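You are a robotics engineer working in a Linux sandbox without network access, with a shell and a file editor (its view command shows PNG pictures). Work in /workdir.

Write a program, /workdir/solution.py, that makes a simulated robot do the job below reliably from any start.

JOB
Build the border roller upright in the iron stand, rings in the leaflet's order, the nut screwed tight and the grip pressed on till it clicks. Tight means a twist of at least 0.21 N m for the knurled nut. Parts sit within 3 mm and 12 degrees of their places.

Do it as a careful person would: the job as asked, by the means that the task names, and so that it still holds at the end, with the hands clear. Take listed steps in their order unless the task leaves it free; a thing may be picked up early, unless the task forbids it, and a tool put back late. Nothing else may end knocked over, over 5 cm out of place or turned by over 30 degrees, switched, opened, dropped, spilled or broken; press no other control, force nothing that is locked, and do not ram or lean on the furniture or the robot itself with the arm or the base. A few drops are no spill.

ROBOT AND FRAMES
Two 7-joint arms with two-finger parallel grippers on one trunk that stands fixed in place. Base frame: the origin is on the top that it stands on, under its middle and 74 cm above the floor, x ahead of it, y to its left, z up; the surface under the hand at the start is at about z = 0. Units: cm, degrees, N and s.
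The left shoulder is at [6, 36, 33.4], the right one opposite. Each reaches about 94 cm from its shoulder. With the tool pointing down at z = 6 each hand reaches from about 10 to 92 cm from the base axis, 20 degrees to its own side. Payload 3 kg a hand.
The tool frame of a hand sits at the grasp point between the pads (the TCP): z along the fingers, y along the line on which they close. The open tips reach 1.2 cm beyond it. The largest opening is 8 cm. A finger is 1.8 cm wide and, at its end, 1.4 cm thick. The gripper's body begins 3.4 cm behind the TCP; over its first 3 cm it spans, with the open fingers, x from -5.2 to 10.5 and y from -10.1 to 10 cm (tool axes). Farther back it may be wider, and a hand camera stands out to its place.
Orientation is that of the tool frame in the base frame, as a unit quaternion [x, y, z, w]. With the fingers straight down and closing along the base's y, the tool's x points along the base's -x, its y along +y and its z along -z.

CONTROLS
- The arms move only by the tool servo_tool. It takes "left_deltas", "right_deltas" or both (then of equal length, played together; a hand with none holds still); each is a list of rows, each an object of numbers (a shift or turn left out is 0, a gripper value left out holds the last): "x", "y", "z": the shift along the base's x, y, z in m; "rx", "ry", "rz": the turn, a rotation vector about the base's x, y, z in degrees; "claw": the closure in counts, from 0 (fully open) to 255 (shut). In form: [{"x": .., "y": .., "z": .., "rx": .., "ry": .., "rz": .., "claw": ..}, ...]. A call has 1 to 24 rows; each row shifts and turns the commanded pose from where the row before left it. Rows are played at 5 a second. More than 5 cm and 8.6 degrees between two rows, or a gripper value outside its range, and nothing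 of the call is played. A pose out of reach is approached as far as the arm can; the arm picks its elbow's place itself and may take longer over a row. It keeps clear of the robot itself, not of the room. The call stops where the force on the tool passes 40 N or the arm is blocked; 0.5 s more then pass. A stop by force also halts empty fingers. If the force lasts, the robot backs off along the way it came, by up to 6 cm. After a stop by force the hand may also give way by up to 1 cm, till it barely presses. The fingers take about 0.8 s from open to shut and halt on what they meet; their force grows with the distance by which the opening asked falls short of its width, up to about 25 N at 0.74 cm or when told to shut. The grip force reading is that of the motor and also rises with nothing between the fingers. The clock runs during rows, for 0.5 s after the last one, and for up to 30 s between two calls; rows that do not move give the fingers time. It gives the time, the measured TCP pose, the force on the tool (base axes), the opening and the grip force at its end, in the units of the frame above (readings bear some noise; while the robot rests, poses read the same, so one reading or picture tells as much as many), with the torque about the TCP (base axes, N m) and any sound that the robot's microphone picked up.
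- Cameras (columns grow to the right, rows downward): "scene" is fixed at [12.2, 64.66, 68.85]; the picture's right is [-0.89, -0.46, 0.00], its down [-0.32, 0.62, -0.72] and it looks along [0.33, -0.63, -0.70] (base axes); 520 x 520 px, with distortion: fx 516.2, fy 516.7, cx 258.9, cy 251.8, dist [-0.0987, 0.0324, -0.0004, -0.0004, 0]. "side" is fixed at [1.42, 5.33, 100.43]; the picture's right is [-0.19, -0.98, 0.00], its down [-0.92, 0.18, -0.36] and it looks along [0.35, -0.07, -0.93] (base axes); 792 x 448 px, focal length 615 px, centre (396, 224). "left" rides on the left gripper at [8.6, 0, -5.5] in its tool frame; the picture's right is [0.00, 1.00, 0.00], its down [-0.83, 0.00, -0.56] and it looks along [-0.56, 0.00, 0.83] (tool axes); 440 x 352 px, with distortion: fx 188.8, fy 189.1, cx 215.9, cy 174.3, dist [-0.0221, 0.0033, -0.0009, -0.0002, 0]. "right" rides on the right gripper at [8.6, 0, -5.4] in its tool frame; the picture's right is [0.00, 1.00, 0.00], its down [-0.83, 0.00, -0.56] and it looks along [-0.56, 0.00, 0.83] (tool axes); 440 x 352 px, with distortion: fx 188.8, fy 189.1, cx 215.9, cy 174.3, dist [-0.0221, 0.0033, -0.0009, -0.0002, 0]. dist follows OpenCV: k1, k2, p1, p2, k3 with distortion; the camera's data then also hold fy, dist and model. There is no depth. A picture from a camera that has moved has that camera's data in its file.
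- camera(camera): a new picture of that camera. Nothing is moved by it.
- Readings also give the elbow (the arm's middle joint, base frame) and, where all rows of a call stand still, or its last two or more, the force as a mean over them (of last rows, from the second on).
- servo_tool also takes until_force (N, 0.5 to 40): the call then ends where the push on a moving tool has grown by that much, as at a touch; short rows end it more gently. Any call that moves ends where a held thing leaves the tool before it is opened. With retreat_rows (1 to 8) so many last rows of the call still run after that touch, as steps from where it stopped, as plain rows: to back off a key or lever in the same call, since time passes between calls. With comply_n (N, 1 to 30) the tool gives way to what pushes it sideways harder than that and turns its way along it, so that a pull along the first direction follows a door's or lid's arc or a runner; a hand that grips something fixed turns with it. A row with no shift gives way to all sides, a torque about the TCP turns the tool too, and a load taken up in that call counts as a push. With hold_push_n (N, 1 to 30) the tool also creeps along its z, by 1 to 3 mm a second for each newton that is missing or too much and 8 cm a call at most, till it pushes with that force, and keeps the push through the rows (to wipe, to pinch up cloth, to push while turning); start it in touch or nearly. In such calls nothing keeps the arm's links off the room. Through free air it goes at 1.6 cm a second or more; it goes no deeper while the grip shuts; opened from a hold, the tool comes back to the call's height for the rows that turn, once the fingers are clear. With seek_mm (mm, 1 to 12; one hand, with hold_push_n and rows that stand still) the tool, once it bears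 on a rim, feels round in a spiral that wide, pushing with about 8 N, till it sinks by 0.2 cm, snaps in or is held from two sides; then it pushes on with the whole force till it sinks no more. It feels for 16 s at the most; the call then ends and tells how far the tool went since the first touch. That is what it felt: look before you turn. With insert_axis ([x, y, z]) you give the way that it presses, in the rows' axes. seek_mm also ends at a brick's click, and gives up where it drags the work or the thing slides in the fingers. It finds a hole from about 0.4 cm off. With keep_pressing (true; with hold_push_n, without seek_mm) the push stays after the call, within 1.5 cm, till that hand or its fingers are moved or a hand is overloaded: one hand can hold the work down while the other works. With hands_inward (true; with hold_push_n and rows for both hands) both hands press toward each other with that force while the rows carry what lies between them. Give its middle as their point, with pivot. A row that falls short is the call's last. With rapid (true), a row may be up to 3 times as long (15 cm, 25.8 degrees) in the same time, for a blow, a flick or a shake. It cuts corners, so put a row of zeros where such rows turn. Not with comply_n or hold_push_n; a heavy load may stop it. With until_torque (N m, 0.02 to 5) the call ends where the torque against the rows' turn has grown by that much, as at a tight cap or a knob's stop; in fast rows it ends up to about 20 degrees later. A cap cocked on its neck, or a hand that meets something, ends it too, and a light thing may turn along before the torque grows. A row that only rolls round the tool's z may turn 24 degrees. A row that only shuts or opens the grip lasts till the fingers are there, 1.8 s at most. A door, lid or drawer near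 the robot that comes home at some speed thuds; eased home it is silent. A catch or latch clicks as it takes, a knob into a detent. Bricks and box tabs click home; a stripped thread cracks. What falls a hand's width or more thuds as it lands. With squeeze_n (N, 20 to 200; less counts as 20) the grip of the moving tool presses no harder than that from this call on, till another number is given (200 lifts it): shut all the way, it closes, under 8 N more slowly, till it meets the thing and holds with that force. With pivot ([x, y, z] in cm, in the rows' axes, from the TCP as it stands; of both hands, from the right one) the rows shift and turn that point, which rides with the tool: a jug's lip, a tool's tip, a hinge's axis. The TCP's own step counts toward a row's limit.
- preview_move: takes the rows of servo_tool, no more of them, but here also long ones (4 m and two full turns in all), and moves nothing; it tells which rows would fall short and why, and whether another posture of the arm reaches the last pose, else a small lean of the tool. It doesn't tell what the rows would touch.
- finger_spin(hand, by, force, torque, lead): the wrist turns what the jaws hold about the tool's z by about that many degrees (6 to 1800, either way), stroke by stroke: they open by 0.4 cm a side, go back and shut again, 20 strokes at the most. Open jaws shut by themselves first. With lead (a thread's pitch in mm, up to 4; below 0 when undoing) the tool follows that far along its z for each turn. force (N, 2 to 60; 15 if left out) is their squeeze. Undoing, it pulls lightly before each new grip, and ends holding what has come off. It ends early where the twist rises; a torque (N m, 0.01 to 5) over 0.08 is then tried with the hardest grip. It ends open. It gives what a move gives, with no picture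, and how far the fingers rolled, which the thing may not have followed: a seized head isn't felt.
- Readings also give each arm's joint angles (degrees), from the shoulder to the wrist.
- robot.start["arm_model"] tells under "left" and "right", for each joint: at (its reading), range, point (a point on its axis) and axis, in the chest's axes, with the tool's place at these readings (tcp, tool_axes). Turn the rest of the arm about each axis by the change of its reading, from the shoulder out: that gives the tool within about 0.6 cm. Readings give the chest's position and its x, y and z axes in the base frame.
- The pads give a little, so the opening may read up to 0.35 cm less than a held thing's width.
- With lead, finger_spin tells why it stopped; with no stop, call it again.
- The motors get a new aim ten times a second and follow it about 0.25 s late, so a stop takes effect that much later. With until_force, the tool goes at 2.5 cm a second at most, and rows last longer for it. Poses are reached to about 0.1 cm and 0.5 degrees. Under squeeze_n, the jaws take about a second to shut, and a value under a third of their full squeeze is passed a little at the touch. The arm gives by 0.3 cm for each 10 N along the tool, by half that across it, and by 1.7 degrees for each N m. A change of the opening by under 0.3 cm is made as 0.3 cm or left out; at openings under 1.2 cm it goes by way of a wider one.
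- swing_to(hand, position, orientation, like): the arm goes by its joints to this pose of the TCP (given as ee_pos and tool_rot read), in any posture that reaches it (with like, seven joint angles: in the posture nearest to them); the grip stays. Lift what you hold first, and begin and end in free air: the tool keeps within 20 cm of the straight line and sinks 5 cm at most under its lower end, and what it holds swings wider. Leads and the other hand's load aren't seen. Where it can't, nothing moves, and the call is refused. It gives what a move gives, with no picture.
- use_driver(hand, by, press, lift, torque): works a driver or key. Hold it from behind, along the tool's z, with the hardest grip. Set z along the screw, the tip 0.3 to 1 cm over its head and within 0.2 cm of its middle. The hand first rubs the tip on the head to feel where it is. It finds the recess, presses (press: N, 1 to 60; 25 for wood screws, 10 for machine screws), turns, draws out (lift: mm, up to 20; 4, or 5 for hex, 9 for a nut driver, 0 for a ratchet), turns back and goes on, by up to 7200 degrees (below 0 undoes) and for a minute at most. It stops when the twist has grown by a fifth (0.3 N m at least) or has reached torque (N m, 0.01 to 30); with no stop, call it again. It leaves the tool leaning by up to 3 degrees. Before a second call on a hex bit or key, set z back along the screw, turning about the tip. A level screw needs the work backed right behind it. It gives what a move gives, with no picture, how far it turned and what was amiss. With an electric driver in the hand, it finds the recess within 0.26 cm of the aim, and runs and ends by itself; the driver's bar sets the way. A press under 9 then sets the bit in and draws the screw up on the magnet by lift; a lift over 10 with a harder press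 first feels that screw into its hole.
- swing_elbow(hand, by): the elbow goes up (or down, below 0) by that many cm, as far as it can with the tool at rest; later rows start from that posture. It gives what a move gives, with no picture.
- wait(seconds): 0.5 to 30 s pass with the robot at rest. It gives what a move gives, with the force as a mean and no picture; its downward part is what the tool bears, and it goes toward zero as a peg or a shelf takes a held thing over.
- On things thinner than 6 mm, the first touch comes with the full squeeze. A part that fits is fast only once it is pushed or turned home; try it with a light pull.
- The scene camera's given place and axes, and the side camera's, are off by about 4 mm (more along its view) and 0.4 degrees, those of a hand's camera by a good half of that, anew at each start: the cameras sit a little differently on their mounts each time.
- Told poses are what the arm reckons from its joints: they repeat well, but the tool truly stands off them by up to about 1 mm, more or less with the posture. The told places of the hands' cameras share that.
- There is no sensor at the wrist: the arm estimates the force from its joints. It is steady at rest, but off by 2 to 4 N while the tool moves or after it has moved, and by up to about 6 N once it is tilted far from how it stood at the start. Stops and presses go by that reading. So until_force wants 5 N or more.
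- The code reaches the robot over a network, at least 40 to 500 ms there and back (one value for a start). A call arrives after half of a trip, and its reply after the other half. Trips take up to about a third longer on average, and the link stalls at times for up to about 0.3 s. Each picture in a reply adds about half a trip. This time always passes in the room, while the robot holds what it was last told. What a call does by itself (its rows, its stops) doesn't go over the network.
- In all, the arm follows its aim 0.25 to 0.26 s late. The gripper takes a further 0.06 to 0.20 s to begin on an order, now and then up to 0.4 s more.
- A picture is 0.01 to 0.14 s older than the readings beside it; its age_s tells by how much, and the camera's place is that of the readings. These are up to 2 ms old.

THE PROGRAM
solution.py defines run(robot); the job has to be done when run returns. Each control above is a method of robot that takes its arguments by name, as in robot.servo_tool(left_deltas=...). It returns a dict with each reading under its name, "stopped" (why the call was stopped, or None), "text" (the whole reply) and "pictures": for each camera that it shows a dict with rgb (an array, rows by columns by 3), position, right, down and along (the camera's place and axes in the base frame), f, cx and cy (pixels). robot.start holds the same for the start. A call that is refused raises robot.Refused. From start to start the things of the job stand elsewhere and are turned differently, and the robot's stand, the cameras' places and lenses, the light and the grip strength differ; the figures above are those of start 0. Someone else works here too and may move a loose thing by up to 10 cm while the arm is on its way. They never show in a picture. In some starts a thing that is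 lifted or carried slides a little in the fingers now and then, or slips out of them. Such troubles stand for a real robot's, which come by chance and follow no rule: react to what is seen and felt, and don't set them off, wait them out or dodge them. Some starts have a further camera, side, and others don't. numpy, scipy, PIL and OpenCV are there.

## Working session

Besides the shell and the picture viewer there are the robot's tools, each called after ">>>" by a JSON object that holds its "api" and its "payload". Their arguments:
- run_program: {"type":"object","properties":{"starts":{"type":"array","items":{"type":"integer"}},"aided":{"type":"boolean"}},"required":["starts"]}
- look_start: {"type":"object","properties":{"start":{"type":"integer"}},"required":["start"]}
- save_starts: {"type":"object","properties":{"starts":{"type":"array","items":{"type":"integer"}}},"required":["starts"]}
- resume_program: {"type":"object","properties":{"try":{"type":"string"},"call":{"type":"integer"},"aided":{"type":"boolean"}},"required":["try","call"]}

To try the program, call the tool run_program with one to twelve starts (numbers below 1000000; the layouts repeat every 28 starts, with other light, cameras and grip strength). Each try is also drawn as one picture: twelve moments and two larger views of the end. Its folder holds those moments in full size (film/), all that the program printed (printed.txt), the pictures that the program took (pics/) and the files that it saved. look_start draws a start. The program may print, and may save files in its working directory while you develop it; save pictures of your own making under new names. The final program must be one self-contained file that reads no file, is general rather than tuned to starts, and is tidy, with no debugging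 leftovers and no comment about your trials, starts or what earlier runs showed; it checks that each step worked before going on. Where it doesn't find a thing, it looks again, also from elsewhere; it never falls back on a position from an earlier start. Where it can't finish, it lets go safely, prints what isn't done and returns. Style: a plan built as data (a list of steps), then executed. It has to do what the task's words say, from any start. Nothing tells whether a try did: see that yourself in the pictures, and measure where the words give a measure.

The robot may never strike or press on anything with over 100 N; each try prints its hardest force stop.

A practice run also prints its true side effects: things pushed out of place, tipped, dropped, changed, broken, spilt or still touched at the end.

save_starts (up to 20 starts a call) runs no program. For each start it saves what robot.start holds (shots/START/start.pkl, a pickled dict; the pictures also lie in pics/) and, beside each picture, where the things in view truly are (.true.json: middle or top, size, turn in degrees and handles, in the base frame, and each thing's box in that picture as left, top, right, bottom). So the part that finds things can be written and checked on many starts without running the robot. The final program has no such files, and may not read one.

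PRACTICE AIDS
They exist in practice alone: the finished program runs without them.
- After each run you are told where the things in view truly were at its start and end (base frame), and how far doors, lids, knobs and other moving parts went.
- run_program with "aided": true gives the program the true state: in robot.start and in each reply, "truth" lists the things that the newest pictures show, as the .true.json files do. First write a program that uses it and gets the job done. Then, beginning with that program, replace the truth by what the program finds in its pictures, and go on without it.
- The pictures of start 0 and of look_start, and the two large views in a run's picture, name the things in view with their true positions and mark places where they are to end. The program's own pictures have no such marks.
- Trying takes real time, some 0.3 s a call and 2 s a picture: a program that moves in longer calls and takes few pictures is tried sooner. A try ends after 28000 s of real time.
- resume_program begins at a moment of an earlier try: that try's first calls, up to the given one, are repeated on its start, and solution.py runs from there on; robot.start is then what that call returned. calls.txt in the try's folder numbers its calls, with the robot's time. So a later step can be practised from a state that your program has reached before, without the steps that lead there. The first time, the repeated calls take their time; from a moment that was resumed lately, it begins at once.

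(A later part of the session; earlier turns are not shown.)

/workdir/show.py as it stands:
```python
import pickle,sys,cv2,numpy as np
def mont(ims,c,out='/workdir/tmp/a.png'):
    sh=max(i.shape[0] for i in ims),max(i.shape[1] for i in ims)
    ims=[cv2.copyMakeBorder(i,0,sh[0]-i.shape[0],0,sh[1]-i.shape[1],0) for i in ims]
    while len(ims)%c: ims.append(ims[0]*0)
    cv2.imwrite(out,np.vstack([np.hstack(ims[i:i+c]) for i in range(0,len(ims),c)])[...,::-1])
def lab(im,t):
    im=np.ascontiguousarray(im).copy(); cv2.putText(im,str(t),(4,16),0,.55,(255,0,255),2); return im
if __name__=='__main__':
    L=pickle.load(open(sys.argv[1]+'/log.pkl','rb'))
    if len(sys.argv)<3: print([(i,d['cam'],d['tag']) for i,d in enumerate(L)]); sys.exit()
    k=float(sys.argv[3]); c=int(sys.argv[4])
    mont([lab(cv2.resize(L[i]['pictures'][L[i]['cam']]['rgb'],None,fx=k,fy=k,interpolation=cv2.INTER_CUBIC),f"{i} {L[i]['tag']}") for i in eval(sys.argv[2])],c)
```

>>> {"api": "run_program", "payload": {"starts": [114,124,139,118,117,123,136,137], "aided": true}}

```text
start 114: the program ran to its end; ended at 635 s after 333 calls; force stops 0; side effects: none; picture: runs/027_start114/film.png
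truly, at the start (base frame, cm): iron stand middle [31.6, -10.0, 2.5], turned -115.0 degrees; roller spindle middle [42.5, 18.0, 2.2], turned -100.0 degrees; metal flange middle [36.6, 13.3, 1.0], turned -172.0 degrees; bar ring middle [39.9, -28.4, 1.2], turned -60.0 degrees; wooden spacer middle [8.1, 24.2, 0.4], turned -117.0 degrees; dot ring middle [30.9, 26.1, 1.2], turned -122.0 degrees; wooden spacer middle [43.2, -1.4, 1.0], turned -73.0 degrees; leaf ring middle [12.7, -7.6, 0.6], turned 167.0 degrees; wooden spacer middle [17.2, -28.9, 1.0], turned 104.0 degrees; diamond ring middle [9.7, 10.9, 0.6], turned -32.0 degrees; wooden spacer middle [36.8, -21.3, 1.0], turned 21.0 degrees; cross ring middle [20.1, -44.4, 1.2], turned -19.0 degrees; metal flange middle [31.8, -46.3, 1.0], turned 44.0 degrees; knurled nut middle [44.6, -8.2, 1.1], turned 78.0 degrees; wooden grip middle [38.0, -43.2, 1.9], turned -155.0 degrees; border roller leaflet middle [59.2, -7.0, 13.3], turned -90.0 degrees
truly, at the end (base frame, cm): iron stand middle [31.6, -10.0, 2.5], turned -115.0 degrees; roller spindle middle [31.6, -10.0, 12.1], turned -115.0 degrees; metal flange middle [31.7, -10.0, 9.6], turned -168.0 degrees; bar ring middle [31.6, -10.0, 10.6], turned -24.0 degrees; wooden spacer middle [7.7, 25.2, 0.4], turned -136.0 degrees; dot ring middle [31.6, -10.0, 12.6], turned -115.0 degrees; wooden spacer middle [31.5, -10.0, 13.6], turned -68.0 degrees; leaf ring middle [31.6, -10.0, 14.5], turned 154.0 degrees; wooden spacer middle [31.6, -10.0, 15.5], turned -171.0 degrees; diamond ring middle [31.6, -10.0, 16.5], turned -24.0 degrees; wooden spacer middle [31.6, -10.0, 11.6], turned 3.0 degrees; cross ring middle [20.1, -44.4, 1.2], turned -19.0 degrees;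 metal flange middle [31.8, -46.3, 1.0], turned 44.0 degrees; knurled nut middle [44.6, -8.2, 1.1], turned 78.0 degrees; wooden grip middle [38.0, -43.2, 1.9], turned -155.0 degrees; address label middle [23.5, -66.5, 7.5], turned -90.0 degrees
[41] The leaflet's order of rings: blue, red, green, yellow, purple
[282] Trying to thread spacer 4: the fingers missed the spacer.
[305] Trying to thread spacer 4: there is no room to take the spacer.
[314] Trying to thread spacer 4: there is no room to take the spacer.
[323] Trying to thread spacer 4: there is no room to take the spacer.
[332] Trying to thread spacer 4: there is no room to take the spacer.
[333] Not done: thread spacer 4; thread ring 5; thread the upper flange; set the nut on the stud; screw the nut tight; set the grip on the stud; press the grip on till it clicks; take the hands clear
calls 333 pictures 83 clock 635 cpu 59 real 647

start 124: the program ran to its end; ended at 1067 s after 510 calls; force stops 0; side effects: none; picture: runs/027_start124/film.png
truly, at the start (base frame, cm): iron stand middle [37.0, 3.0, 2.5], turned -90.0 degrees; roller spindle middle [47.5, 28.0, 2.2], turned -95.0 degrees; metal flange middle [38.2, 22.0, 1.0], turned -115.0 degrees; bar ring middle [49.4, 7.5, 1.2], turned -92.0 degrees; wooden spacer middle [13.6, 25.6, 0.4], turned -71.0 degrees; dot ring middle [25.2, 40.6, 1.2], turned 164.0 degrees; wooden spacer middle [44.8, 14.0, 1.0], turned 100.0 degrees; leaf ring middle [18.6, -4.7, 0.6], turned -146.0 degrees; wooden spacer middle [39.8, -23.0, 1.0], turned 100.0 degrees; diamond ring middle [26.7, 18.6, 1.2], turned 126.0 degrees; wooden spacer middle [46.9, -2.3, 1.0], turned -74.0 degrees; cross ring middle [29.6, -36.9, 1.2], turned 40.0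 degrees; metal flange middle [38.0, -33.6, 1.0], turned -143.0 degrees; knurled nut middle [38.3, -13.5, 1.1], turned 36.0 degrees; wooden grip middle [29.2, -11.7, 1.9], turned -60.0 degrees; border roller leaflet middle [64.0, -2.7, 13.3], turned -89.0 degrees
truly, at the end (base frame, cm): iron stand middle [37.0, 3.0, 2.5], turned -90.0 degrees; roller spindle middle [37.0, 3.0, 12.1], turned 89.0 degrees; metal flange middle [37.1, 3.0, 9.6], turned -120.0 degrees; bar ring middle [37.0, 3.1, 10.6], turned -90.0 degrees; wooden spacer middle [36.9, 3.0, 17.6], turned -73.0 degrees; dot ring middle [37.0, 3.0, 12.6], turned 180.0 degrees; wooden spacer middle [37.1, 3.0, 13.6], turned 71.0 degrees; leaf ring middle [37.0, 3.0, 14.6], turned 89.0 degrees; wooden spacer middle [36.9, 3.0, 11.6], turned 102.0 degrees; diamond ring middle [37.0, 3.0, 16.6], turned 87.0 degrees; wooden spacer middle [37.0, 3.1, 15.6], turned -75.0 degrees; cross ring middle [37.0, 3.0, 18.6], turned -2.0 degrees; metal flange middle [37.0, 3.0, 19.6], turned -145.0 degrees; knurled nut middle [37.0, 3.0, 20.5], turned -4.0 degrees; wooden grip middle [37.0, 3.0, 23.9], turned 74.0 degrees; address label middle [28.5, -56.5, 7.5], turned -90.0 degrees
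[44] The leaflet's order of rings: blue, red, green, yellow, purple
[97] Trying to thread the lower flange: the left hand fell short on its way (stopped in row 6 (left hand): the held thing left the tool; the commanded pose is now the measured one).
[257] Trying to thread spacer 3: the right arm would come too near something.
[462] Trying to set the grip on the stud: the grip is no longer where it was seen.
[510] The border roller is built.
calls 510 pictures 120 clock 1067 cpu 69 real 1488

start 139: the program ran to its end; ended at 564 s after 333 calls; force stops 0; side effects: none; picture: runs/027_start139/film.png
truly, at the start (base frame, cm): iron stand middle [45.3, 4.4, 2.5], turned 76.0 degrees; roller spindle middle [47.5, 28.0, 2.2], turned -133.0 degrees; metal flange middle [37.5, 25.5, 1.0], turned -90.0 degrees; bar ring middle [38.0, -18.5, 1.2], turned -82.0 degrees; wooden spacer middle [12.3, 26.0, 0.4], turned -100.0 degrees; dot ring middle [33.1, 35.2, 1.2], turned -5.0 degrees; wooden spacer middle [42.9, 21.8, 1.0], turned 86.0 degrees; leaf ring middle [23.7, -6.1, 1.2], turned -108.0 degrees; wooden spacer middle [39.9, -28.3, 1.0], turned 164.0 degrees; diamond ring middle [22.4, 17.3, 1.2], turned -60.0 degrees; wooden spacer middle [39.5, -11.2, 1.0], turned -39.0 degrees; cross ring middle [47.2, -29.8, 1.2], turned -97.0 degrees; metal flange middle [30.4, -32.9, 1.0], turned -115.0 degrees; knurled nut middle [45.6, -9.4, 1.1], turned 75.0 degrees; wooden grip middle [55.2, -21.0, 1.3], turned 17.0 degrees; border roller leaflet middle [64.2, 3.0, 13.3], turned -90.0 degrees
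truly, at the end (base frame, cm): iron stand middle [45.3, 4.4, 2.5], turned 76.0 degrees; roller spindle middle [45.3, 4.4, 12.1], turned -15.0 degrees; metal flange middle [45.3, 4.4, 9.6], turned -91.0 degrees; bar ring middle [45.4, 4.4, 10.6], turned -104.0 degrees; wooden spacer middle [10.8, 27.8, 0.4], turned -57.0 degrees; dot ring middle [45.3, 4.4, 12.6], turned -15.0 degrees; wooden spacer middle [45.2, 4.4, 15.5], turned 62.0 degrees; leaf ring middle [45.3, 4.4, 14.5], turned -104.0 degrees; wooden spacer middle [45.3, 4.4, 11.6], turned 148.0 degrees; diamond ring middle [45.3, 4.4, 16.5], turned -14.0 degrees; wooden spacer middle [45.3, 4.3, 13.6], turned -44.0 degrees; cross ring middle [47.2, -29.8, 1.2], turned -97.0 degrees; metal flange middle [30.4, -32.9, 1.0], turned -115.0 degrees; knurled nut middle [45.6, -9.4, 1.1], turned 75.0 degrees; wooden grip middle [55.2, -21.0, 1.3], turned 17.0 degrees; address label middle [28.5, -56.5, 7.5], turned -90.0 degrees
[42] The leaflet's order of rings: blue, red, green, yellow, purple
[272] Trying to thread spacer 4: the fingers missed the spacer.
[287] Trying to thread spacer 4: there is no room to take the spacer.
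[302] Trying to thread spacer 4: there is no room to take the spacer.
[317] Trying to thread spacer 4: there is no room to take the spacer.
[332] Trying to thread spacer 4: there is no room to take the spacer.
[333] Not done: thread spacer 4; thread ring 5; thread the upper flange; set the nut on the stud; screw the nut tight; set the grip on the stud; press the grip on till it clicks; take the hands clear
calls 333 pictures 87 clock 564 cpu 62 real 575

start 118: the program ran to its end; ended at 702 s after 344 calls; force stops 0; side effects: roller spacer0 is still touched; picture: runs/027_start118/film.png
truly, at the start (base frame, cm): iron stand middle [37.0, -2.0, 2.5], turned -90.0 degrees; roller spindle middle [47.5, 23.0, 2.2], turned -99.0 degrees; metal flange middle [48.1, 2.9, 1.0], turned -24.0 degrees; bar ring middle [39.1, -15.5, 1.2], turned 154.0 degrees; wooden spacer middle [20.6, 30.2, 0.7], turned -29.0 degrees; dot ring middle [32.1, 23.9, 1.2], turned 111.0 degrees; wooden spacer middle [40.7, 7.9, 1.0], turned -155.0 degrees; leaf ring middle [19.9, 8.4, 0.9], turned 144.0 degrees; wooden spacer middle [36.9, -34.4, 1.0], turned 114.0 degrees; diamond ring middle [29.0, 10.0, 1.2], turned -55.0 degrees; wooden spacer middle [46.8, -20.7, 1.0], turned -6.0 degrees; cross ring middle [26.2, -40.8, 1.2], turned 113.0 degrees; metal flange middle [43.8, -36.3, 1.0], turned -23.0 degrees; knurled nut middle [45.9, -10.4, 1.1], turned -113.0 degrees; wooden grip middle [38.4, -28.9, 1.9], turned -1.0 degrees; border roller leaflet middle [64.4, -8.6, 13.3], turned -90.0 degrees
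truly, at the end (base frame, cm): iron stand middle [37.0, -2.0, 2.5], turned -90.0 degrees; roller spindle middle [37.0, -2.0, 12.1], turned -90.0 degrees; metal flange middle [48.1, 2.9, 1.0], turned -24.0 degrees; bar ring middle [36.9, -1.9, 10.6], turned 90.0 degrees; wooden spacer middle [40.4, 46.1, 34.9], turned -27.0 degrees; dot ring middle [37.0, -2.0, 12.6], turned 90.0 degrees; wooden spacer middle [36.9, -2.1, 13.6], turned -113.0 degrees; leaf ring middle [37.0, -2.0, 14.5], turned -179.0 degrees; wooden spacer middle [36.9, -2.0, 15.5], turned -166.0 degrees; diamond ring middle [37.0, -2.0, 16.5], turned 0.0 degrees; wooden spacer middle [37.0, -2.0, 11.6], turned -3.0 degrees; cross ring middle [26.2, -40.8, 1.2], turned 113.0 degrees; metal flange middle [37.0, -2.0, 9.6], turned -3.0 degrees; knurled nut middle [45.9, -10.4, 1.1], turned -113.0 degrees; wooden grip middle [38.4, -28.9, 1.9], turned -1.0 degrees; address label middle [28.5, -61.5, 7.5], turned -90.0 degrees
[43] The leaflet's order of rings: blue, red, green, yellow, purple
[78] Trying to thread the lower flange: the right hand fell short on its way (stopped in row 7 (right hand): the held thing left the tool; the commanded pose is now the measured one).
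[128] Trying to thread ring 1: the right hand fell short on its way (stopped in row 5 (right hand): the held thing left the tool; the commanded pose is now the measured one).
[176] Trying to thread spacer 1: the right hand fell short on its way (stopped in row 4 (right hand): the held thing left the tool; the commanded pose is now the measured one).
[342] Trying to thread spacer 4: there is no free spot for the spacer.
[342] Trying to thread spacer 4: there is no free spot for the spacer.
[342] Trying to thread spacer 4: there is no free spot for the spacer.
[342] Trying to thread spacer 4: there is no free spot for the spacer.
[342] Trying to thread spacer 4: there is no free spot for the spacer.
[344] Not done: thread spacer 4; thread ring 5; thread the upper flange; set the nut on the stud; screw the nut tight; set the grip on the stud; press the grip on till it clicks; take the hands clear
calls 344 pictures 88 clock 702 cpu 65 real 681

start 117: the program ran to its end; ended at 1059 s after 449 calls; force stops 0; side effects: none; picture: runs/027_start117/film.png
truly, at the start (base frame, cm): iron stand middle [37.0, -2.0, 2.5], turned -90.0 degrees; roller spindle middle [47.5, 23.0, 2.2], turned -96.0 degrees; metal flange middle [36.5, 18.4, 1.0], turned 38.0 degrees; bar ring middle [48.5, -6.0, 1.2], turned 52.0 degrees; wooden spacer middle [28.3, 27.0, 1.0], turned -33.0 degrees; dot ring middle [16.1, 21.0, 0.6], turned 18.0 degrees; wooden spacer middle [50.0, 5.0, 1.0], turned 75.0 degrees; leaf ring middle [20.3, -3.7, 1.0], turned 46.0 degrees; wooden spacer middle [26.2, -39.7, 1.0], turned -14.0 degrees; diamond ring middle [22.4, 13.2, 1.2], turned -13.0 degrees; wooden spacer middle [38.0, -15.0, 1.0], turned -90.0 degrees; cross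 ring middle [25.2, -17.2, 1.2], turned 98.0 degrees; metal flange middle [31.6, -25.1, 1.0], turned 140.0 degrees; knurled nut middle [43.4, -18.3, 1.1], turned 45.0 degrees; wooden grip middle [36.2, -41.9, 1.9], turned 154.0 degrees; border roller leaflet middle [64.4, 0.7, 13.3], turned -91.0 degrees
truly, at the end (base frame, cm): iron stand middle [37.0, -2.0, 2.5], turned -90.0 degrees; roller spindle middle [37.0, -2.0, 12.1], turned -91.0 degrees; metal flange middle [37.0, -2.0, 9.6], turned 36.0 degrees; bar ring middle [37.0, -2.0, 10.6], turned 89.0 degrees; wooden spacer middle [37.0, -2.0, 15.6], turned -34.0 degrees; dot ring middle [37.0, -2.0, 12.6], turned 0.0 degrees; wooden spacer middle [37.0, -2.0, 13.6], turned 54.0 degrees; leaf ring middle [37.0, -2.0, 14.6], turned 88.0 degrees; wooden spacer middle [37.0, -1.9, 17.6], turned -16.0 degrees; diamond ring middle [37.0, -2.0, 16.6], turned -1.0 degrees; wooden spacer middle [37.0, -2.0, 11.6], turned -150.0 degrees; cross ring middle [37.0, -2.0, 18.6], turned 87.0 degrees; metal flange middle [37.0, -2.0, 19.6], turned 139.0 degrees; knurled nut middle [37.0, -2.0, 20.5], turned -2.0 degrees; wooden grip middle [37.0, -2.0, 23.9], turned -93.0 degrees; address label middle [28.5, -61.5, 7.5], turned -90.0 degrees
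[44] The leaflet's order of rings: blue, red, green, yellow, purple
[449] The border roller is built.
calls 449 pictures 96 clock 1059 cpu 51 real 1558

start 123: the program ran to its end; ended at 924 s after 433 calls; force stops 0; side effects: none; picture: runs/027_start123/film.png
truly, at the start (base frame, cm): iron stand middle [46.6, 4.2, 2.5], turned -6.0 degrees; roller spindle middle [48.3, 23.0, 2.2], turned -131.0 degrees; metal flange middle [41.2, 16.9, 1.0], turned 75.0 degrees; bar ring middle [38.5, -23.4, 1.2], turned -82.0 degrees; wooden spacer middle [23.9, 11.0, 1.0], turned 138.0 degrees; dot ring middle [27.7, 32.1, 1.2], turned 73.0 degrees; wooden spacer middle [49.8, -7.5, 1.0], turned -147.0 degrees; leaf ring middle [21.6, -12.8, 1.0], turned -146.0 degrees; wooden spacer middle [49.7, -31.9, 1.0], turned 10.0 degrees; diamond ring middle [23.4, 20.6, 1.2], turned -67.0 degrees; wooden spacer middle [37.5, -10.9, 1.0], turned -13.0 degrees; cross ring middle [41.3, -36.1, 1.2], turned 161.0 degrees; metal flange middle [21.8, -26.8, 0.9], turned -108.0 degrees; knurled nut middle [44.5, -13.9, 1.1], turned -31.0 degrees; wooden grip middle [32.6, -25.5, 1.9], turned 127.0 degrees; border roller leaflet middle [64.2, -3.3, 13.3], turned -90.0 degrees
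truly, at the end (base frame, cm): iron stand middle [46.6, 4.2, 2.5], turned -6.0 degrees; roller spindle middle [46.5, 4.2, 12.1], turned -6.0 degrees; metal flange middle [46.6, 4.2, 9.6], turned 77.0 degrees; bar ring middle [46.6, 4.2, 10.6], turned -96.0 degrees; wooden spacer middle [46.5, 4.2, 15.6], turned 141.0 degrees; dot ring middle [46.5, 4.2, 12.6], turned 83.0 degrees; wooden spacer middle [46.5, 4.2, 17.6], turned -104.0 degrees; leaf ring middle [46.5, 4.2, 14.6], turned -3.0 degrees; wooden spacer middle [46.5, 4.2, 13.6], turned 15.0 degrees; diamond ring middle [46.5, 4.2, 16.6], turned -97.0 degrees; wooden spacer middle [46.5, 4.2, 11.6], turned -11.0 degrees; cross ring middle [46.5, 4.2, 18.6], turned 174.0 degrees; metal flange middle [46.5, 4.2, 19.6], turned 2.0 degrees; knurled nut middle [46.5, 4.2, 20.5], turned -58.0 degrees; wooden grip middle [46.5, 4.2, 23.9], turned -97.0 degrees; address label middle [28.5, -61.5, 7.5], turned -90.0 degrees
[40] The leaflet's order of rings: blue, red, green, yellow, purple
[418] Trying to press the grip on till it clicks: the right hand fell short on its way (None).
[433] The border roller is built.
calls 433 pictures 95 clock 924 cpu 49 real 1415

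start 136: the program ran to its end; ended at 685 s after 301 calls; force stops 0; side effects: roller spacer0 is still touched; picture: runs/027_start136/film.png
truly, at the start (base frame, cm): iron stand middle [39.0, -6.2, 2.5], turned -165.0 degrees; roller spindle middle [42.5, 18.0, 2.2], turned -129.0 degrees; metal flange middle [32.5, 15.5, 1.0], turned -90.0 degrees; bar ring middle [33.0, -28.5, 1.2], turned -82.0 degrees; wooden spacer middle [16.9, 25.7, 1.0], turned -1.0 degrees; dot ring middle [8.9, 6.0, 0.6], turned 180.0 degrees; wooden spacer middle [34.3, 6.6, 1.0], turned -90.0 degrees; leaf ring middle [18.6, -15.7, 1.2], turned 162.0 degrees; wooden spacer middle [21.9, -24.5, 1.0], turned -64.0 degrees; diamond ring middle [25.4, 8.6, 1.2], turned -149.0 degrees; wooden spacer middle [34.5, -21.8, 1.0], turned 80.0 degrees; cross ring middle [20.6, -44.9, 1.2], turned -25.0 degrees; metal flange middle [22.4, -35.5, 1.0], turned 156.0 degrees; knurled nut middle [44.6, -18.5, 1.1], turned 16.0 degrees; wooden grip middle [31.3, -36.3, 1.9], turned 153.0 degrees; border roller leaflet middle [59.2, -5.5, 13.3], turned -90.0 degrees
truly, at the end (base frame, cm): iron stand middle [38.8, -6.4, 2.5], turned -165.0 degrees; roller spindle middle [38.9, -6.4, 12.1], turned -75.0 degrees; metal flange middle [38.9, -6.4, 9.6], turned -56.0 degrees; bar ring middle [38.9, -6.4, 10.6], turned -73.0 degrees; wooden spacer middle [40.5, 46.0, 35.0], turned -2.0 degrees; dot ring middle [38.9, -6.4, 12.6], turned -166.0 degrees; wooden spacer middle [38.9, -6.4, 11.6], turned -94.0 degrees; leaf ring middle [38.9, -6.4, 14.5], turned -165.0 degrees; wooden spacer middle [38.9, -6.4, 15.5], turned -69.0 degrees; diamond ring middle [38.8, -6.4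, 16.5], turned -75.0 degrees; wooden spacer middle [38.9, -6.4, 13.6], turned 73.0 degrees; cross ring middle [20.5, -45.0, 1.2], turned -25.0 degrees; metal flange middle [22.3, -35.6, 1.0], turned 156.0 degrees; knurled nut middle [44.5, -18.6, 1.1], turned 16.0 degrees; wooden grip middle [31.2, -36.2, 1.9], turned 90.0 degrees; address label middle [23.5, -66.5, 7.5], turned -90.0 degrees
[41] The leaflet's order of rings: blue, red, green, yellow, purple
[76] Trying to thread the lower flange: the left hand fell short on its way (stopped in row 4 (left hand): the held thing left the tool; the commanded pose is now the measured one).
[299] Trying to thread spacer 4: there is no free spot for the spacer.
[299] Trying to thread spacer 4: there is no free spot for the spacer.
[299] Trying to thread spacer 4: there is no free spot for the spacer.
[299] Trying to thread spacer 4: there is no free spot for the spacer.
[299] Trying to thread spacer 4: there is no free spot for the spacer.
[301] Not done: thread spacer 4; thread ring 5; thread the upper flange; set the nut on the stud; screw the nut tight; set the grip on the stud; press the grip on till it clicks; take the hands clear
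calls 301 pictures 71 clock 685 cpu 49 real 683

start 137: the program ran to its end; ended at 548 s after 315 calls; force stops 0; side effects: roller spacer2 is still touched; picture: runs/027_start137/film.png
truly, at the start (base frame, cm): iron stand middle [37.0, -12.0, 2.5], turned -90.0 degrees; roller spindle middle [47.5, 13.0, 2.2], turned -100.0 degrees; metal flange middle [38.5, 7.9, 1.0], turned -5.0 degrees; bar ring middle [43.4, -34.4, 1.2], turned -41.0 degrees; wooden spacer middle [25.4, 9.2, 1.0], turned 67.0 degrees; dot ring middle [30.5, 20.7, 1.2], turned -42.0 degrees; wooden spacer middle [38.1, -1.1, 1.0], turned -127.0 degrees; leaf ring middle [15.1, -13.6, 0.6], turned -22.0 degrees; wooden spacer middle [20.7, -32.5, 0.7], turned 61.0 degrees; diamond ring middle [31.0, 0.8, 1.2], turned 116.0 degrees; wooden spacer middle [50.7, -5.0, 1.0], turned -18.0 degrees; cross ring middle [22.9, -44.7, 1.2], turned 54.0 degrees; metal flange middle [52.1, -42.6, 1.0], turned -155.0 degrees; knurled nut middle [50.9, -19.4, 1.1], turned -173.0 degrees; wooden grip middle [35.2, -49.5, 1.9], turned -33.0 degrees; border roller leaflet middle [64.5, -11.1, 13.3], turned -90.0 degrees
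truly, at the end (base frame, cm): iron stand middle [37.0, -12.0, 2.5], turned -90.0 degrees; roller spindle middle [37.0, -12.0, 12.1], turned -90.0 degrees; metal flange middle [37.0, -12.0, 9.6], turned -10.0 degrees; bar ring middle [37.0, -12.0, 10.6], turned 0.0 degrees; wooden spacer middle [37.1, -12.1, 11.6], turned 68.0 degrees; dot ring middle [37.0, -12.0, 12.6], turned 0.0 degrees; wooden spacer middle [37.0, -12.0, 13.6], turned -104.0 degrees; leaf ring middle [37.0, -12.0, 14.5], turned 2.0 degrees; wooden spacer middle [40.4, -46.0, 35.2], turned 74.0 degrees; diamond ring middle [37.0, -12.0, 16.5], turned 89.0 degrees; wooden spacer middle [37.0, -12.0, 15.5], turned -18.0 degrees; cross ring middle [22.9, -44.7, 1.2], turned 54.0 degrees; metal flange middle [52.1, -42.6, 1.0], turned -155.0 degrees; knurled nut middle [50.9, -19.4, 1.1], turned -173.0 degrees; wooden grip middle [35.2, -49.5, 1.9], turned -33.0 degrees; yellow t-shirt middle [25.3, 48.9, 3.2], its own corners (two of the hem, then the upper outer ends) [[17.4, 48.5, 0.1], [24.6, 49.4, 0.1], [30.2, 39.1, 0.1], [19.8, 56.6, 0.1]], the middle of its top edge [33.6, 46.7, 0.5], 20% lying open
[43] The leaflet's order of rings: blue, red, green, yellow, purple
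[196] Trying to thread ring 3: the left hand fell short on its way (stopped in row 5 (left hand): the held thing left the tool; the commanded pose is now the measured one).
[240] Trying to thread spacer 3: the spacer is no longer where it was seen.
[314] Trying to thread spacer 4: the right arm would come too near something.
[314] Trying to thread spacer 4: there is no free spot for the spacer.
[314] Trying to thread spacer 4: there is no free spot for the spacer.
[314] Trying to thread spacer 4: there is no free spot for the spacer.
[314] Trying to thread spacer 4: there is no free spot for the spacer.
[315] Not done: thread spacer 4; thread ring 5; thread the upper flange; set the nut on the stud; screw the nut tight; set the grip on the stud; press the grip on till it clicks; take the hands clear
calls 315 pictures 81 clock 548 cpu 56 real 562
```

```bash
cd /workdir && for s in 114 139 118 136 137; do echo "=== $s"; awk '/STEP thread spacer 4/{f=1} f' runs/027_start$s/notes.txt | head -32 | cut -c1-260; done
```

```text
=== 114
STEP thread spacer 4 call 273 clock 514 cpu 42 real 534
  grasp spacer [ 8.32 24.29  0.41] merit -2.8 room 1.0 left (-60, 52, 1.2) MAKESHIFT
  judge spacer 0.87
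  loose spacer [ 8.19 24.25  0.4 ] tilt 0 err [0.09 0.05 0.  ] yaw -117.0 tilt 0
  judge spacer 0.90
  loose spacer [ 8.21 24.24  0.41] tilt 0 err [0.11 0.04 0.01] yaw -117.0 tilt 0
PRINT Trying to thread spacer 4: the fingers missed the spacer.
  stand True [31.69 -9.96  0.6 ] 64.7 ['0.82', '0.69', '0.55'] err [0.09 0.04 0.  ] yaw -115.0 tilt 0
  parts 5 of 5 [('nut', 0.77), ('purple', 0.85), ('flange', 0.77), ('spacer', 0.73), ('grip', 0.59)] stand [31.69 -9.96  0.6 ]
  grasp spacer [ 7.77 25.3   0.41] merit -11.0 room -1.7 left (-75, 52, 1.2) MAKESHIFT
PRINT Trying to thread spacer 4: there is no room to take the spacer.
  stand True [31.69 -9.96  0.6 ] 64.7 ['0.84', '0.69', '0.55'] err [0.09 0.04 0.  ] yaw -115.0 tilt 0
  parts 5 of 5 [('nut', 0.77), ('purple', 0.85), ('flange', 0.76), ('spacer', 0.71), ('grip', 0.54)] stand [31.69 -9.96  0.6 ]
  grasp spacer [ 7.79 25.29  0.41] merit -10.7 room -1.6 left (-75, 52, 1.2) MAKESHIFT
PRINT Trying to thread spacer 4: there is no room to take the spacer.
  stand True [31.69 -9.96  0.6 ] 64.7 ['0.56', '0.85', '0.70'] err [0.09 0.04 0.  ] yaw -115.0 tilt 0
  parts 5 of 5 [('nut', 0.78), ('purple', 0.85), ('flange', 0.76), ('spacer', 0.71), ('grip', 0.54)] stand [31.69 -9.96  0.6 ]
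  grasp spacer [ 7.77 25.28  0.4 ] merit -10.8 room -1.7 left (-75, 52, 1.2) MAKESHIFT
PRINT Trying to thread spacer 4: there is no room to take the spacer.
  stand True [31.69 -9.96  0.6 ] 64.7 ['0.83', '0.70', '0.54'] err [0.09 0.04 0.  ] yaw -115.0 tilt 0
  parts 5 of 5 [('nut', 0.77), ('purple', 0.85), ('flange', 0.77), ('spacer', 0.72), ('grip', 0.54)] stand [31.69 -9.96  0.6 ]
  grasp spacer [ 7.83 25.29  0.41] merit -10.6 room -1.6 left (-75, 52, 1.2) MAKESHIFT
PRINT Trying to thread spacer 4: there is no room to take the spacer.
PRINT Not done: thread spacer 4; thread ring 5; thread the upper flange; set the nut on the stud; screw the nut tight; set the grip on the stud; press the grip on till it clicks; take the hands clear
=== 139
STEP thread spacer 4 call 262 clock 440 cpu 36 real 457
  grasp spacer [12.38 25.95  0.39] merit -2.9 room 1.0 left (-45, 52, 1.2) MAKESHIFT
  judge spacer 0.86
  loose spacer [12.29 25.86  0.4 ] tilt 0 err [-0.01 -0.14  0.  ] yaw -100.0 tilt 0
  judge spacer 0.88
  loose spacer [12.29 25.84  0.41] tilt 0 err [-0.01 -0.16  0.01] yaw -100.0 tilt 0
PRINT Trying to thread spacer 4: the fingers missed the spacer.
  stand True [45.3   4.27  0.6 ] 75.7 ['0.74', '0.54', '0.67', '0.75', '0.64', '0.78'] err [ 0.   -0.13  0.  ] yaw 76.0 tilt 0
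  parts 5 of 5 [('spacer', 0.86), ('flange', 0.84), ('nut', 0.81), ('purple', 0.88), ('grip', 0.56)] stand [45.3   4.27  0.6 ]
  grasp spacer [10.86 27.73  0.4 ] merit -24.6 room -6.3 left (-60, 52, 1.2) MAKESHIFT
PRINT Trying to thread spacer 4: there is no room to take the spacer.
  stand True [45.3   4.27  0.6 ] 75.7 ['0.74', '0.64', '0.79', '0.74', '0.53', '0.67'] err [ 0.   -0.13  0.  ] yaw 76.0 tilt 0
  parts 5 of 5 [('spacer', 0.85), ('flange', 0.84), ('nut', 0.81), ('purple', 0.87), ('grip', 0.55)] stand [45.3   4.27  0.6 ]
  grasp spacer [10.87 27.74  0.4 ] merit -24.6 room -6.3 left (-60, 52, 1.2) MAKESHIFT
PRINT Trying to thread spacer 4: there is no room to take the spacer.
  stand True [45.3   4.27  0.6 ] 75.7 ['0.75', '0.55', '0.67', '0.73', '0.66', '0.80'] err [ 0.   -0.13  0.  ] yaw 76.0 tilt 0
  parts 5 of 5 [('spacer', 0.86), ('flange', 0.84), ('purple', 0.88), ('nut', 0.8), ('grip', 0.54)] stand [45.3   4.27  0.6 ]
  grasp spacer [10.86 27.72  0.4 ] merit -24.5 room -6.3 left (-60, 52, 1.2) MAKESHIFT
PRINT Trying to thread spacer 4: there is no room to take the spacer.
  stand True [45.3   4.27  0.6 ] 75.7 ['0.77', '0.66', '0.78', '0.74', '0.55', '0.67'] err [ 0.   -0.13  0.  ] yaw 76.0 tilt 0
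  parts 5 of 5 [('spacer', 0.86), ('flange', 0.84), ('nut', 0.8), ('purple', 0.88), ('grip', 0.53)] stand [45.3   4.27  0.6 ]
  grasp spacer [10.85 27.75  0.4 ] merit -24.8 room -6.4 left (-60, 52, 1.2) MAKESHIFT
PRINT Trying to thread spacer 4: there is no room to take the spacer.
PRINT Not done: thread spacer 4; thread ring 5; thread the upper flange; set the nut on the stud; screw the nut tight; set the grip on the stud; press the grip on till it clicks; take the hands clear
=== 118
STEP thread spacer 4 call 333 clock 678 cpu 63 real 658
  grasp spacer [20.24 30.55  0.4 ] merit -1.9 room 0.9 left (-15, 48, 0.4) MAKESHIFT
  judge spacer 0.87
  loose spacer [20.5  30.29  0.7 ] tilt 10 err [-0.1   0.09 -0.  ] yaw -29.0 tilt 11
  judge spacer 0.85
  loose spacer [20.53 30.29  0.73] tilt 10 err [-0.07  0.09  0.03] yaw -29.0 tilt 11
PRINT Trying to thread spacer 4: there is no free spot for the spacer.
PRINT Trying to thread spacer 4: there is no free spot for the spacer.
PRINT Trying to thread spacer 4: there is no free spot for the spacer.
PRINT Trying to thread spacer 4: there is no free spot for the spacer.
PRINT Trying to thread spacer 4: there is no free spot for the spacer.
PRINT Not done: thread spacer 4; thread ring 5; thread the upper flange; set the nut on the stud; screw the nut tight; set the grip on the stud; press the grip on till it clicks; take the hands clear
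=== 136
STEP thread spacer 4 call 291 clock 660 cpu 47 real 659
  grasp spacer [16.6  25.59  0.79] merit -1.3 room 1.3 left (0, 48, 0.4) MAKESHIFT
  judge spacer 0.75
  loose spacer [16.56 25.51  0.84] tilt 14 err [-0.14 -0.09 -0.16] yaw -2.0 tilt 19
  judge spacer 0.79
  loose spacer [16.6  25.51  0.84] tilt 14 err [-0.1  -0.09 -0.16] yaw -2.0 tilt 19
PRINT Trying to thread spacer 4: there is no free spot for the spacer.
PRINT Trying to thread spacer 4: there is no free spot for the spacer.
PRINT Trying to thread spacer 4: there is no free spot for the spacer.
PRINT Trying to thread spacer 4: there is no free spot for the spacer.
PRINT Trying to thread spacer 4: there is no free spot for the spacer.
PRINT Not done: thread spacer 4; thread ring 5; thread the upper flange; set the nut on the stud; screw the nut tight; set the grip on the stud; press the grip on till it clicks; take the hands clear
=== 137
STEP thread spacer 4 call 301 clock 523 cpu 53 real 536
  grasp spacer [ 20.83 -32.41   0.71] merit -1.4 room 1.2 right (0, 48, 0.4) MAKESHIFT
  judge spacer 0.85
  loose spacer [ 20.78 -32.42   0.72] tilt 10 err [0.08 0.08 0.02] yaw 61.0 tilt 11
  judge spacer 0.85
  loose spacer [ 20.66 -32.42   0.4 ] tilt 0 err [-0.04  0.08 -0.3 ] yaw 61.0 tilt 11
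  grasp spacer [ 26.27 -30.1    1.  ] merit 1.1 room 3.0 right (30, 35, 0) 
  fit_held score 0.80
  held [-0.55  0.05  0.77] [ 0.85  0.   -0.52] tilt 10.9 yaw -0 err [0.08 0.04 0.27] yaw 62.0 tilt 11
PRINT Trying to thread spacer 4: the right arm would come too near something.
PRINT Trying to thread spacer 4: there is no free spot for the spacer.
PRINT Trying to thread spacer 4: there is no free spot for the spacer.
PRINT Trying to thread spacer 4: there is no free spot for the spacer.
PRINT Trying to thread spacer 4: there is no free spot for the spacer.
PRINT Not done: thread spacer 4; thread ring 5; thread the upper flange; set the nut on the stud; screw the nut tight; set the grip on the stud; press the grip on till it clicks; take the hands clear
```

```bash
cd /workdir && cat t_calls.py && cat dev.py && cat t_short.py && grep -n "PRINT\|touch" runs/027_start124/notes.txt runs/027_start123/notes.txt | cut -c1-250 | head -40
```

```text
import pickle,sys,numpy as np
C=pickle.load(open(f'/workdir/runs/{sys.argv[1]}/calls.pkl','rb'))
a,b=int(sys.argv[2]),int(sys.argv[3])
for n,name,k,r,tag in C:
    if a<=n<=b:
        h='left' if 'left_deltas' in k or k.get('hand')=='left' or k.get('camera')=='left' else 'right'
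        rows=k.get(h+'_deltas',[]); s=np.sum([[w.get(c,0)*100 for c in 'xyz'] for w in rows],axis=0) if rows else ''
        print(n,name,h,tag[-40:],len(rows),np.round(s,1) if rows else '',r.get(h+'_ee_pos'),r.get(h+'_joint angles'),r.get(h+'_force'),r.get('stopped'))
        if len(sys.argv)>4: print('    ',[l for l in r['text'].split('\n') if not l.startswith(('left_','right_','chest','clock','truth'))][:6])
import pickle,glob,time,sys,cv2,numpy as np
from show import mont,lab
for _f in sorted(glob.glob('/workdir/src/[0-9]*.py')): exec(compile(open(_f).read(),_f,'exec'))
np.set_printoptions(precision=2,suppress=True,linewidth=200)
NOMOUNT=Pose(np.zeros(3))
def load(run): return pickle.load(open(f'/workdir/runs/{run}/log.pkl','rb'))
def toolpose(d,h=None):
    h=h or d['cam']; return Pose(np.array(d[h+'_ee_pos'],float),Rotation.from_quat(d[h+'_tool_rot']).as_matrix())
def mkview(d,mounts=None):
    h=d['cam']; return View(d['pictures'][h],(mounts or {}).get(h,NOMOUNT),toolpose(d),d[h+'_width'])
def truth(d,name): return [t for t in d['truth'] if t['name']==name]
def standpose(t): return upright([*t['centre'][:2],.6],t['yaw'])
def calib(L,hand):
    ds=[d for d in L if d['cam']==hand and d['tag']=='stand']; V=[mkview(d) for d in ds]; g=standpose(truth(ds[0],'iron stand')[0])
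    p=fit(SHAPES['stand'],g,V,(.5,.5,.05),(.05,.05,3),reach=7,mount_slack=(.25,.3))
    return V[0].told.inverse()@V[0].camera,p,V
def overlay(v,items,size=None,k=4,centre=None,gamma=.75):
    im=cv2.resize(v.rgb,None,fx=k,fy=k,interpolation=cv2.INTER_CUBIC); im=(255*(im/255.)**gamma).astype(np.uint8); allp=[]
    for (shape,pose),col in zip(items,[(0,255,255),(255,0,255),(0,255,0)]*9):
        p,_=v.edges(shape,pose)
        if not len(p): continue
        px=(v.project(pose.apply(p))+.5)*k-.5; allp.append(px)
        for q in px.round().astype(int): cv2.circle(im,tuple(map(int,q)),1,col,-1)
    if size:
        c=((v.project(centre)+.5)*k if centre is not None else (allp[0].min(0)+allp[0].max(0))/2 if allp else np.array([220.,176])*k)
        im=cv2.getRectSubPix(im,size,tuple(map(float,c.round())))
    return im
def mounts(run):
    M=pickle.load(open('/workdir/tmp/mounts.pkl','rb')); return {h:Pose(*m) for h,m in M[run if run in M else '009_start0'].items()}
KIND={'metal flange':'flange','wooden spacer':'spacer','knurled nut':'nut','wooden grip':'grip','roller spindle':'spindle','iron stand':'stand'}
def kind(name): return KIND.get(name,'ring' if name.endswith(' ring') else None)
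def truepose(t):
    k=kind(t['name']); c=np.array(t['centre'],float)
    if k=='grip' and t['tilt']>45:
        d=turn(Z*t['yaw'])@X; return Pose(c+2.8*d,align(Z,-d))
    if k=='grip': return upright(c-2.8*Z)
    if k=='spindle': return Pose(c+10.5*Y,turn(X*90)) if t['tilt']>45 else upright(c-10.5*Z,t['yaw'])
    if k=='stand': return standpose(t)
    r=turn(-Y*(t['tilt'] if c[2]<3 else 0))@turn(Z*t['yaw']); return Pose(c-r[:,2]*SHAPES[k][0].high/2,r)
def nearest(d,name,p): return min(truth(d,name),key=lambda t:np.linalg.norm(np.array(t['centre'])-p))
def tune(name,cases,params,rounds=2):
    """cases: (guess,views,shift,twist); params: list of (list of (solid index, field), step)"""
    def ev(shape): return np.mean([agreement(shape,[fit(shape,g,V,a,b,reach=3)],V)[0] for g,V,a,b in cases])
    shape=SHAPES[name]; best=ev(shape)
    for r in range(rounds):
        for fields,step in params:
            for sg in (1,-1):
                while True:
                    s=list(shape)
                    for i,f in fields: s[i]=replace(s[i],**{f:round(getattr(s[i],f)+sg*step/(1+r),3)})
                    v=ev(tuple(s))
                    if v<=best: break
                    best,shape=v,tuple(s)
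    print(name,'%.3f'%best,[(s.low,s.high,s.size,s.top_size,s.bore) for s in shape]); return shape
def unplain(o):
    if isinstance(o,tuple) and o and isinstance(o[0],str):
        if o[0]=='Pose': return Pose(o[1],o[2])
        if o[0]=='Part': return Part(o[1],o[2],unplain(o[3]),o[4])
        if o[0]=='Hold': return Hold(o[1],unplain(o[2]),unplain(o[3]),o[4] if len(o)>4 else WIDTHS[o[2][1]])
    if isinstance(o,dict): return {k:unplain(v) for k,v in o.items()}
    if isinstance(o,list): return [unplain(v) for v in o]
    if isinstance(o,tuple): return tuple(unplain(v) for v in o)
    return o
class _R: pass
def jobof(d,run):
    r=_R(); r.start=pickle.load(open(f'/workdir/runs/{run}/start.pkl','rb')); j=Job(r); s=unplain(d['job'])
    j.body.room.leaflet=s.pop('leaflet'); vars(j).update(s); j.body.state.update({k:v for k,v in d.items() if k!='job'})
    if j.board: j.body.room.board=j.board.pos[:2]; j.body.room.ground=j.ground
    if j.hold: j.take(j.hold)
    return j
def viewof(d,mount=None):
    h=d['cam']; s=unplain(d['job']); return View(d['pictures'][h],mount or s['mounts'][h],toolpose(d),d[h+'_width'],s['whites'][h])
def listing(L): print('\n'.join('%d [%d] %s %s %s'%(i,d['call'],d['cam'],d['tag'],d['job']['hold'][2][2] if d['job']['hold'] else '') for i,d in enumerate(L)))
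import json
def picview(run,name,opening=1.2,mount=NOMOUNT):
    p=json.load(open(f'/workdir/runs/{run}/pics/{name}.json')); p['rgb']=cv2.imread(f'/workdir/runs/{run}/pics/{name}.png')[...,::-1]
    R=np.array([p[a] for a in('right','down','along')],float).T; c,s=np.cos(np.radians(CAMERA_PITCH)),np.sin(np.radians(CAMERA_PITCH))
    M=Pose(CAMERA_PLACE,np.array([[0,1,0],[-c,0,-s],[-s,0,c]],float).T); u,_,w=np.linalg.svd(R)
    return View(p,mount,Pose(np.array(p['position'],float),u@w)@M.inverse(),opening)
def shot_truth(s):
    T={}
    for f in glob.glob(f'/workdir/shots/{s%28}/pics/*.true.json'):
        d=json.load(open(f)); d=d if isinstance(d,list) else d.get('things',d)
        for t in d: T[t['name'],tuple(t['centre'])]=t
    return list(T.values())
import pickle,sys,glob,numpy as np
for run in sorted(glob.glob(f'/workdir/runs/{sys.argv[1]}*')):
  try: C=pickle.load(open(run+'/calls.pkl','rb'))
  except Exception: continue
  for n,name,k,r,tag in C:
    t=[l for l in r['text'].split('\n') if 'out of reach' in l or 'blocked' in l]
    if t:
        h='left' if 'left_deltas' in k or k.get('hand')=='left' or k.get('camera')=='left' else 'right'
        print(run[-8:],n,h,tag[-32:],r.get(h+'_ee_pos'),r.get(h+'_joint angles'),t[0].replace('hand out of reach, approached as far as the arm can','')[:170])
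runs/027_start124/notes.txt:6:PRINT The leaflet's order of rings: blue, red, green, yellow, purple
runs/027_start124/notes.txt:31:   [58] make_room/lay_down/feel/play []   [] stopped in row 19 (left hand): touch's lin [0.6, 2.5, -0.3]
runs/027_start124/notes.txt:47:   [82] erect_spindle/feel/play []   [] stopped in row 19 (right hand): touch's li [2.6, 0.1, 5.2]
runs/027_start124/notes.txt:60:PRINT Trying to thread the lower flange: the left hand fell short on its way (stopped in row 6 (left hand): the held thing left the tool; the commanded pose is now the measured one).
runs/027_start124/notes.txt:91:   [152] thread/put_on_stud/feel/play []   [] stopped in row 21 (left hand): touch's lin [-1.7, 0.9, 1.5]
runs/027_start124/notes.txt:155:   [247] thread/put_on_stud/feel/play []   [] stopped in row 20 (right hand): touch's li [0.1, -0.6, 0.3]
runs/027_start124/notes.txt:166:PRINT Trying to thread spacer 3: the right arm would come too near something.
runs/027_start124/notes.txt:196:   [319] thread/put_on_stud/feel/play []   [] stopped in row 20 (right hand): touch's li [0.4, 0.9, 0.7]
runs/027_start124/notes.txt:208:   [336] thread/fetch/lay_down/feel/play []   [] stopped in row 19 (left hand): touch's lin [0.7, 1.6, 2.9]
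runs/027_start124/notes.txt:262:   [426] thread/put_on_stud/feel/play []   [] stopped in row 16 (right hand): touch's li [0.2, -0.4, -0.1]
runs/027_start124/notes.txt:276:PRINT Trying to set the grip on the stud: the grip is no longer where it was seen.
runs/027_start124/notes.txt:292:   [500] mount_grip/put_on_stud/feel/play []   [] stopped in row 13 (left hand): touch's lin [-2.7, 1.6, -0.5]
runs/027_start124/notes.txt:298:PRINT The border roller is built.
runs/027_start123/notes.txt:6:PRINT The leaflet's order of rings: blue, red, green, yellow, purple
runs/027_start123/notes.txt:30:   [60] erect_spindle/feel/play []   [] stopped in row 20 (right hand): touch's li [2.5, 0.0, 4.7]
runs/027_start123/notes.txt:156:   [252] thread/put_on_stud/feel/play []   [] stopped in row 21 (right hand): touch's li [4.1, -0.6, 1.1]
runs/027_start123/notes.txt:213:   [344] thread/put_on_stud/feel/play []   [] stopped in row 15 (right hand): touch's li [2.6, -0.1, 2.5]
runs/027_start123/notes.txt:238:   [398] mount_grip/put_on_stud/feel/play []   [] stopped in row 13 (right hand): touch's li [4.2, 0.8, 2.7]
runs/027_start123/notes.txt:244:   [414] press_grip_home/reach_down_axis/feel/play []   [] stopped in row 5 (right hand): touch's lin [1.3, -0.7, 1.7]
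runs/027_start123/notes.txt:246:PRINT Trying to press the grip on till it clicks: the right hand fell short on its way (None).
runs/027_start123/notes.txt:250:PRINT The border roller is built.
```

```bash
cd /workdir && python t_calls.py 027_start114 273 283 v | cut -c1-330; echo; python t_calls.py 027_start139 262 273 v | cut -c1-330; python t_short.py 027 | cut -c1-260
```

```text
273 camera left thread/measure_top_part/side_view 0  None None None None
     ['taken']
274 servo_tool left thread/fetch/pick_up/set_opening 2 [0. 0. 0.] [27.88, -3.66, 27.51] [28.2, -23.8, 38.2, 156.9, 34.5, 19.8, -23.0] [1.6, -2.6, 1.1] None
     ["left joints allow a turn about the tool's z of: [260.0, -160.0]"]
275 servo_tool left thread/fetch/pick_up/travel/line/play 23 [-15.4  20.8 -20.4] [12.45, 17.13, 7.17] [13.1, 18.7, 48.2, 155.9, -9.3, 64.6, 14.9] [0.8, -0.6, -1.2] None
     ["left joints allow a turn about the tool's z of: [270.0, -110.0]"]
276 camera left thread/fetch/pick_up 0  None None None None
     ['taken']
277 servo_tool left thread/fetch/pick_up/line/play 4 [-2.1  3.4 -3.1] [10.34, 20.47, 4.01] [15.4, 23.4, 43.3, 160.9, -14.9, 56.3, 18.8] [-0.5, 2.5, -0.5] None
     ["left joints allow a turn about the tool's z of: [270.0, -110.0]"]
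278 camera left thread/fetch/pick_up 0  None None None None
     ['taken']
279 servo_tool left read/fetch/pick_up/reach_round/feel/play 11 [-1.5  2.7 -2.4] [8.85, 23.18, 1.67] [18.6, 27.6, 37.3, 163.9, -21.0, 49.6, 22.7] [-0.8, 0.1, -1.1] None
     ["left joints allow a turn about the tool's z of: [60.0, -20.0]"]
280 servo_tool left thread/fetch/pick_up/set_opening 2 [0. 0. 0.] [8.94, 23.0, 1.76] [18.5, 27.4, 37.6, 163.8, -20.7, 49.9, 22.5] [4.5, -9.7, 22.8] None
     ["left joints allow a turn about the tool's z of: [80.0, -40.0]"]
281 servo_tool left thread/fetch/pick_up/release/set_opening 2 [0. 0. 0.] [8.93, 23.0, 1.77] [18.5, 27.4, 37.6, 163.8, -20.7, 50.0, 22.5] [0.4, 2.4, -2.5] None
     ["left joints allow a turn about the tool's z of: [70.0, -20.0]"]
282 servo_tool left thread/fetch/pick_up/line/play 4 [ 2.2 -3.9  3.5] [11.08, 19.33, 5.18] [14.8, 21.2, 45.3, 159.4, -12.6, 59.3, 17.2] [-1.0, 0.8, -1.7] None
     ["left joints allow a turn about the tool's z of: [270.0, -110.0]"]
283 servo_tool left find_parts/look_over/set_opening 2 [0. 0. 0.] [11.08, 19.33, 5.18] [14.8, 21.2, 45.3, 159.4, -12.6, 59.3, 17.2] [-0.8, 0.9, -1.6] None
     ["left joints allow a turn about the tool's z of: [270.0, -110.0]"]

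262 camera right thread/measure_top_part/side_view 0  None None None None
     ['taken']
263 servo_tool left thread/fetch/pick_up/set_opening 2 [0. 0. 0.] [40.01, 46.0, 36.03] [-17.5, -36.4, 1.0, 148.9, 0.7, 67.2, -16.7] [0.4, -0.4, -0.7] None
     ["left joints allow a turn about the tool's z of: [250.0, -180.0]"]
264 servo_tool right tch/pick_up/travel/park/travel/line/play 16 [  0.3 -45.6   8.6] [39.97, -46.04, 36.09] [-26.1, -36.8, 8.5, 148.7, 5.4, 67.7, -21.4] [0.4, 1.3, -1.3] None
     ["right joints allow a turn about the tool's z of: [190.0, -250.0]"]
265 servo_tool left thread/fetch/pick_up/travel/line/play 16 [-21.8 -25.9 -28.9] [18.23, 20.07, 7.08] [13.0, 15.1, 33.4, 155.4, -5.1, 64.5, 8.9] [1.7, 0.1, 1.1] None
     ["left joints allow a turn about the tool's z of: [270.0, -110.0]"]
266 camera left thread/fetch/pick_up 0  None None None None
     ['taken']
267 servo_tool left thread/fetch/pick_up/line/play 4 [-2.9  2.7 -3. ] [15.4, 22.7, 4.08] [13.8, 18.8, 31.3, 160.8, -8.6, 55.7, 11.4] [2.5, -1.9, 1.7] None
     ["left joints allow a turn about the tool's z of: [260.0, -110.0]"]
268 camera left thread/fetch/pick_up 0  None None None None
     ['taken']
269 servo_tool left read/fetch/pick_up/reach_round/feel/play 12 [-2.3  2.3 -2.5] [13.15, 25.09, 1.55] [15.2, 23.7, 27.1, 164.2, -13.3, 48.0, 14.6] [1.0, -3.4, 1.8] None
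     ["left joints allow a turn about the tool's z of: [50.0, -30.0]"]
270 servo_tool left thread/fetch/pick_up/set_opening 2 [0. 0. 0.] [13.15, 25.08, 1.55] [15.2, 23.7, 27.1, 164.2, -13.3, 48.0, 14.6] [1.1, -3.1, 1.8] None
     ["left joints allow a turn about the tool's z of: [70.0, -50.0]"]
271 servo_tool left thread/fetch/pick_up/release/set_opening 2 [0. 0. 0.] [13.15, 25.08, 1.55] [15.2, 23.7, 27.1, 164.2, -13.3, 48.0, 14.6] [0.9, -3.1, 2.0] None
     ["left joints allow a turn about the tool's z of: [50.0, -30.0]"]
272 servo_tool left thread/fetch/pick_up/line/play 5 [ 3.3 -3.4  3.7] [16.45, 21.64, 5.31] [13.6, 17.1, 32.2, 158.8, -6.7, 59.5, 10.7] [0.5, -2.7, 0.9] None
     ["left joints allow a turn about the tool's z of: [260.0, -110.0]"]
273 servo_tool left find_parts/look_over/set_opening 2 [0. 0. 0.] [16.45, 21.64, 5.31] [13.6, 17.1, 32.2, 158.7, -6.7, 59.4, 10.7] [0.6, -2.7, 1.0] None
     ["left joints allow a turn about the tool's z of: [260.0, -110.0]"]
```

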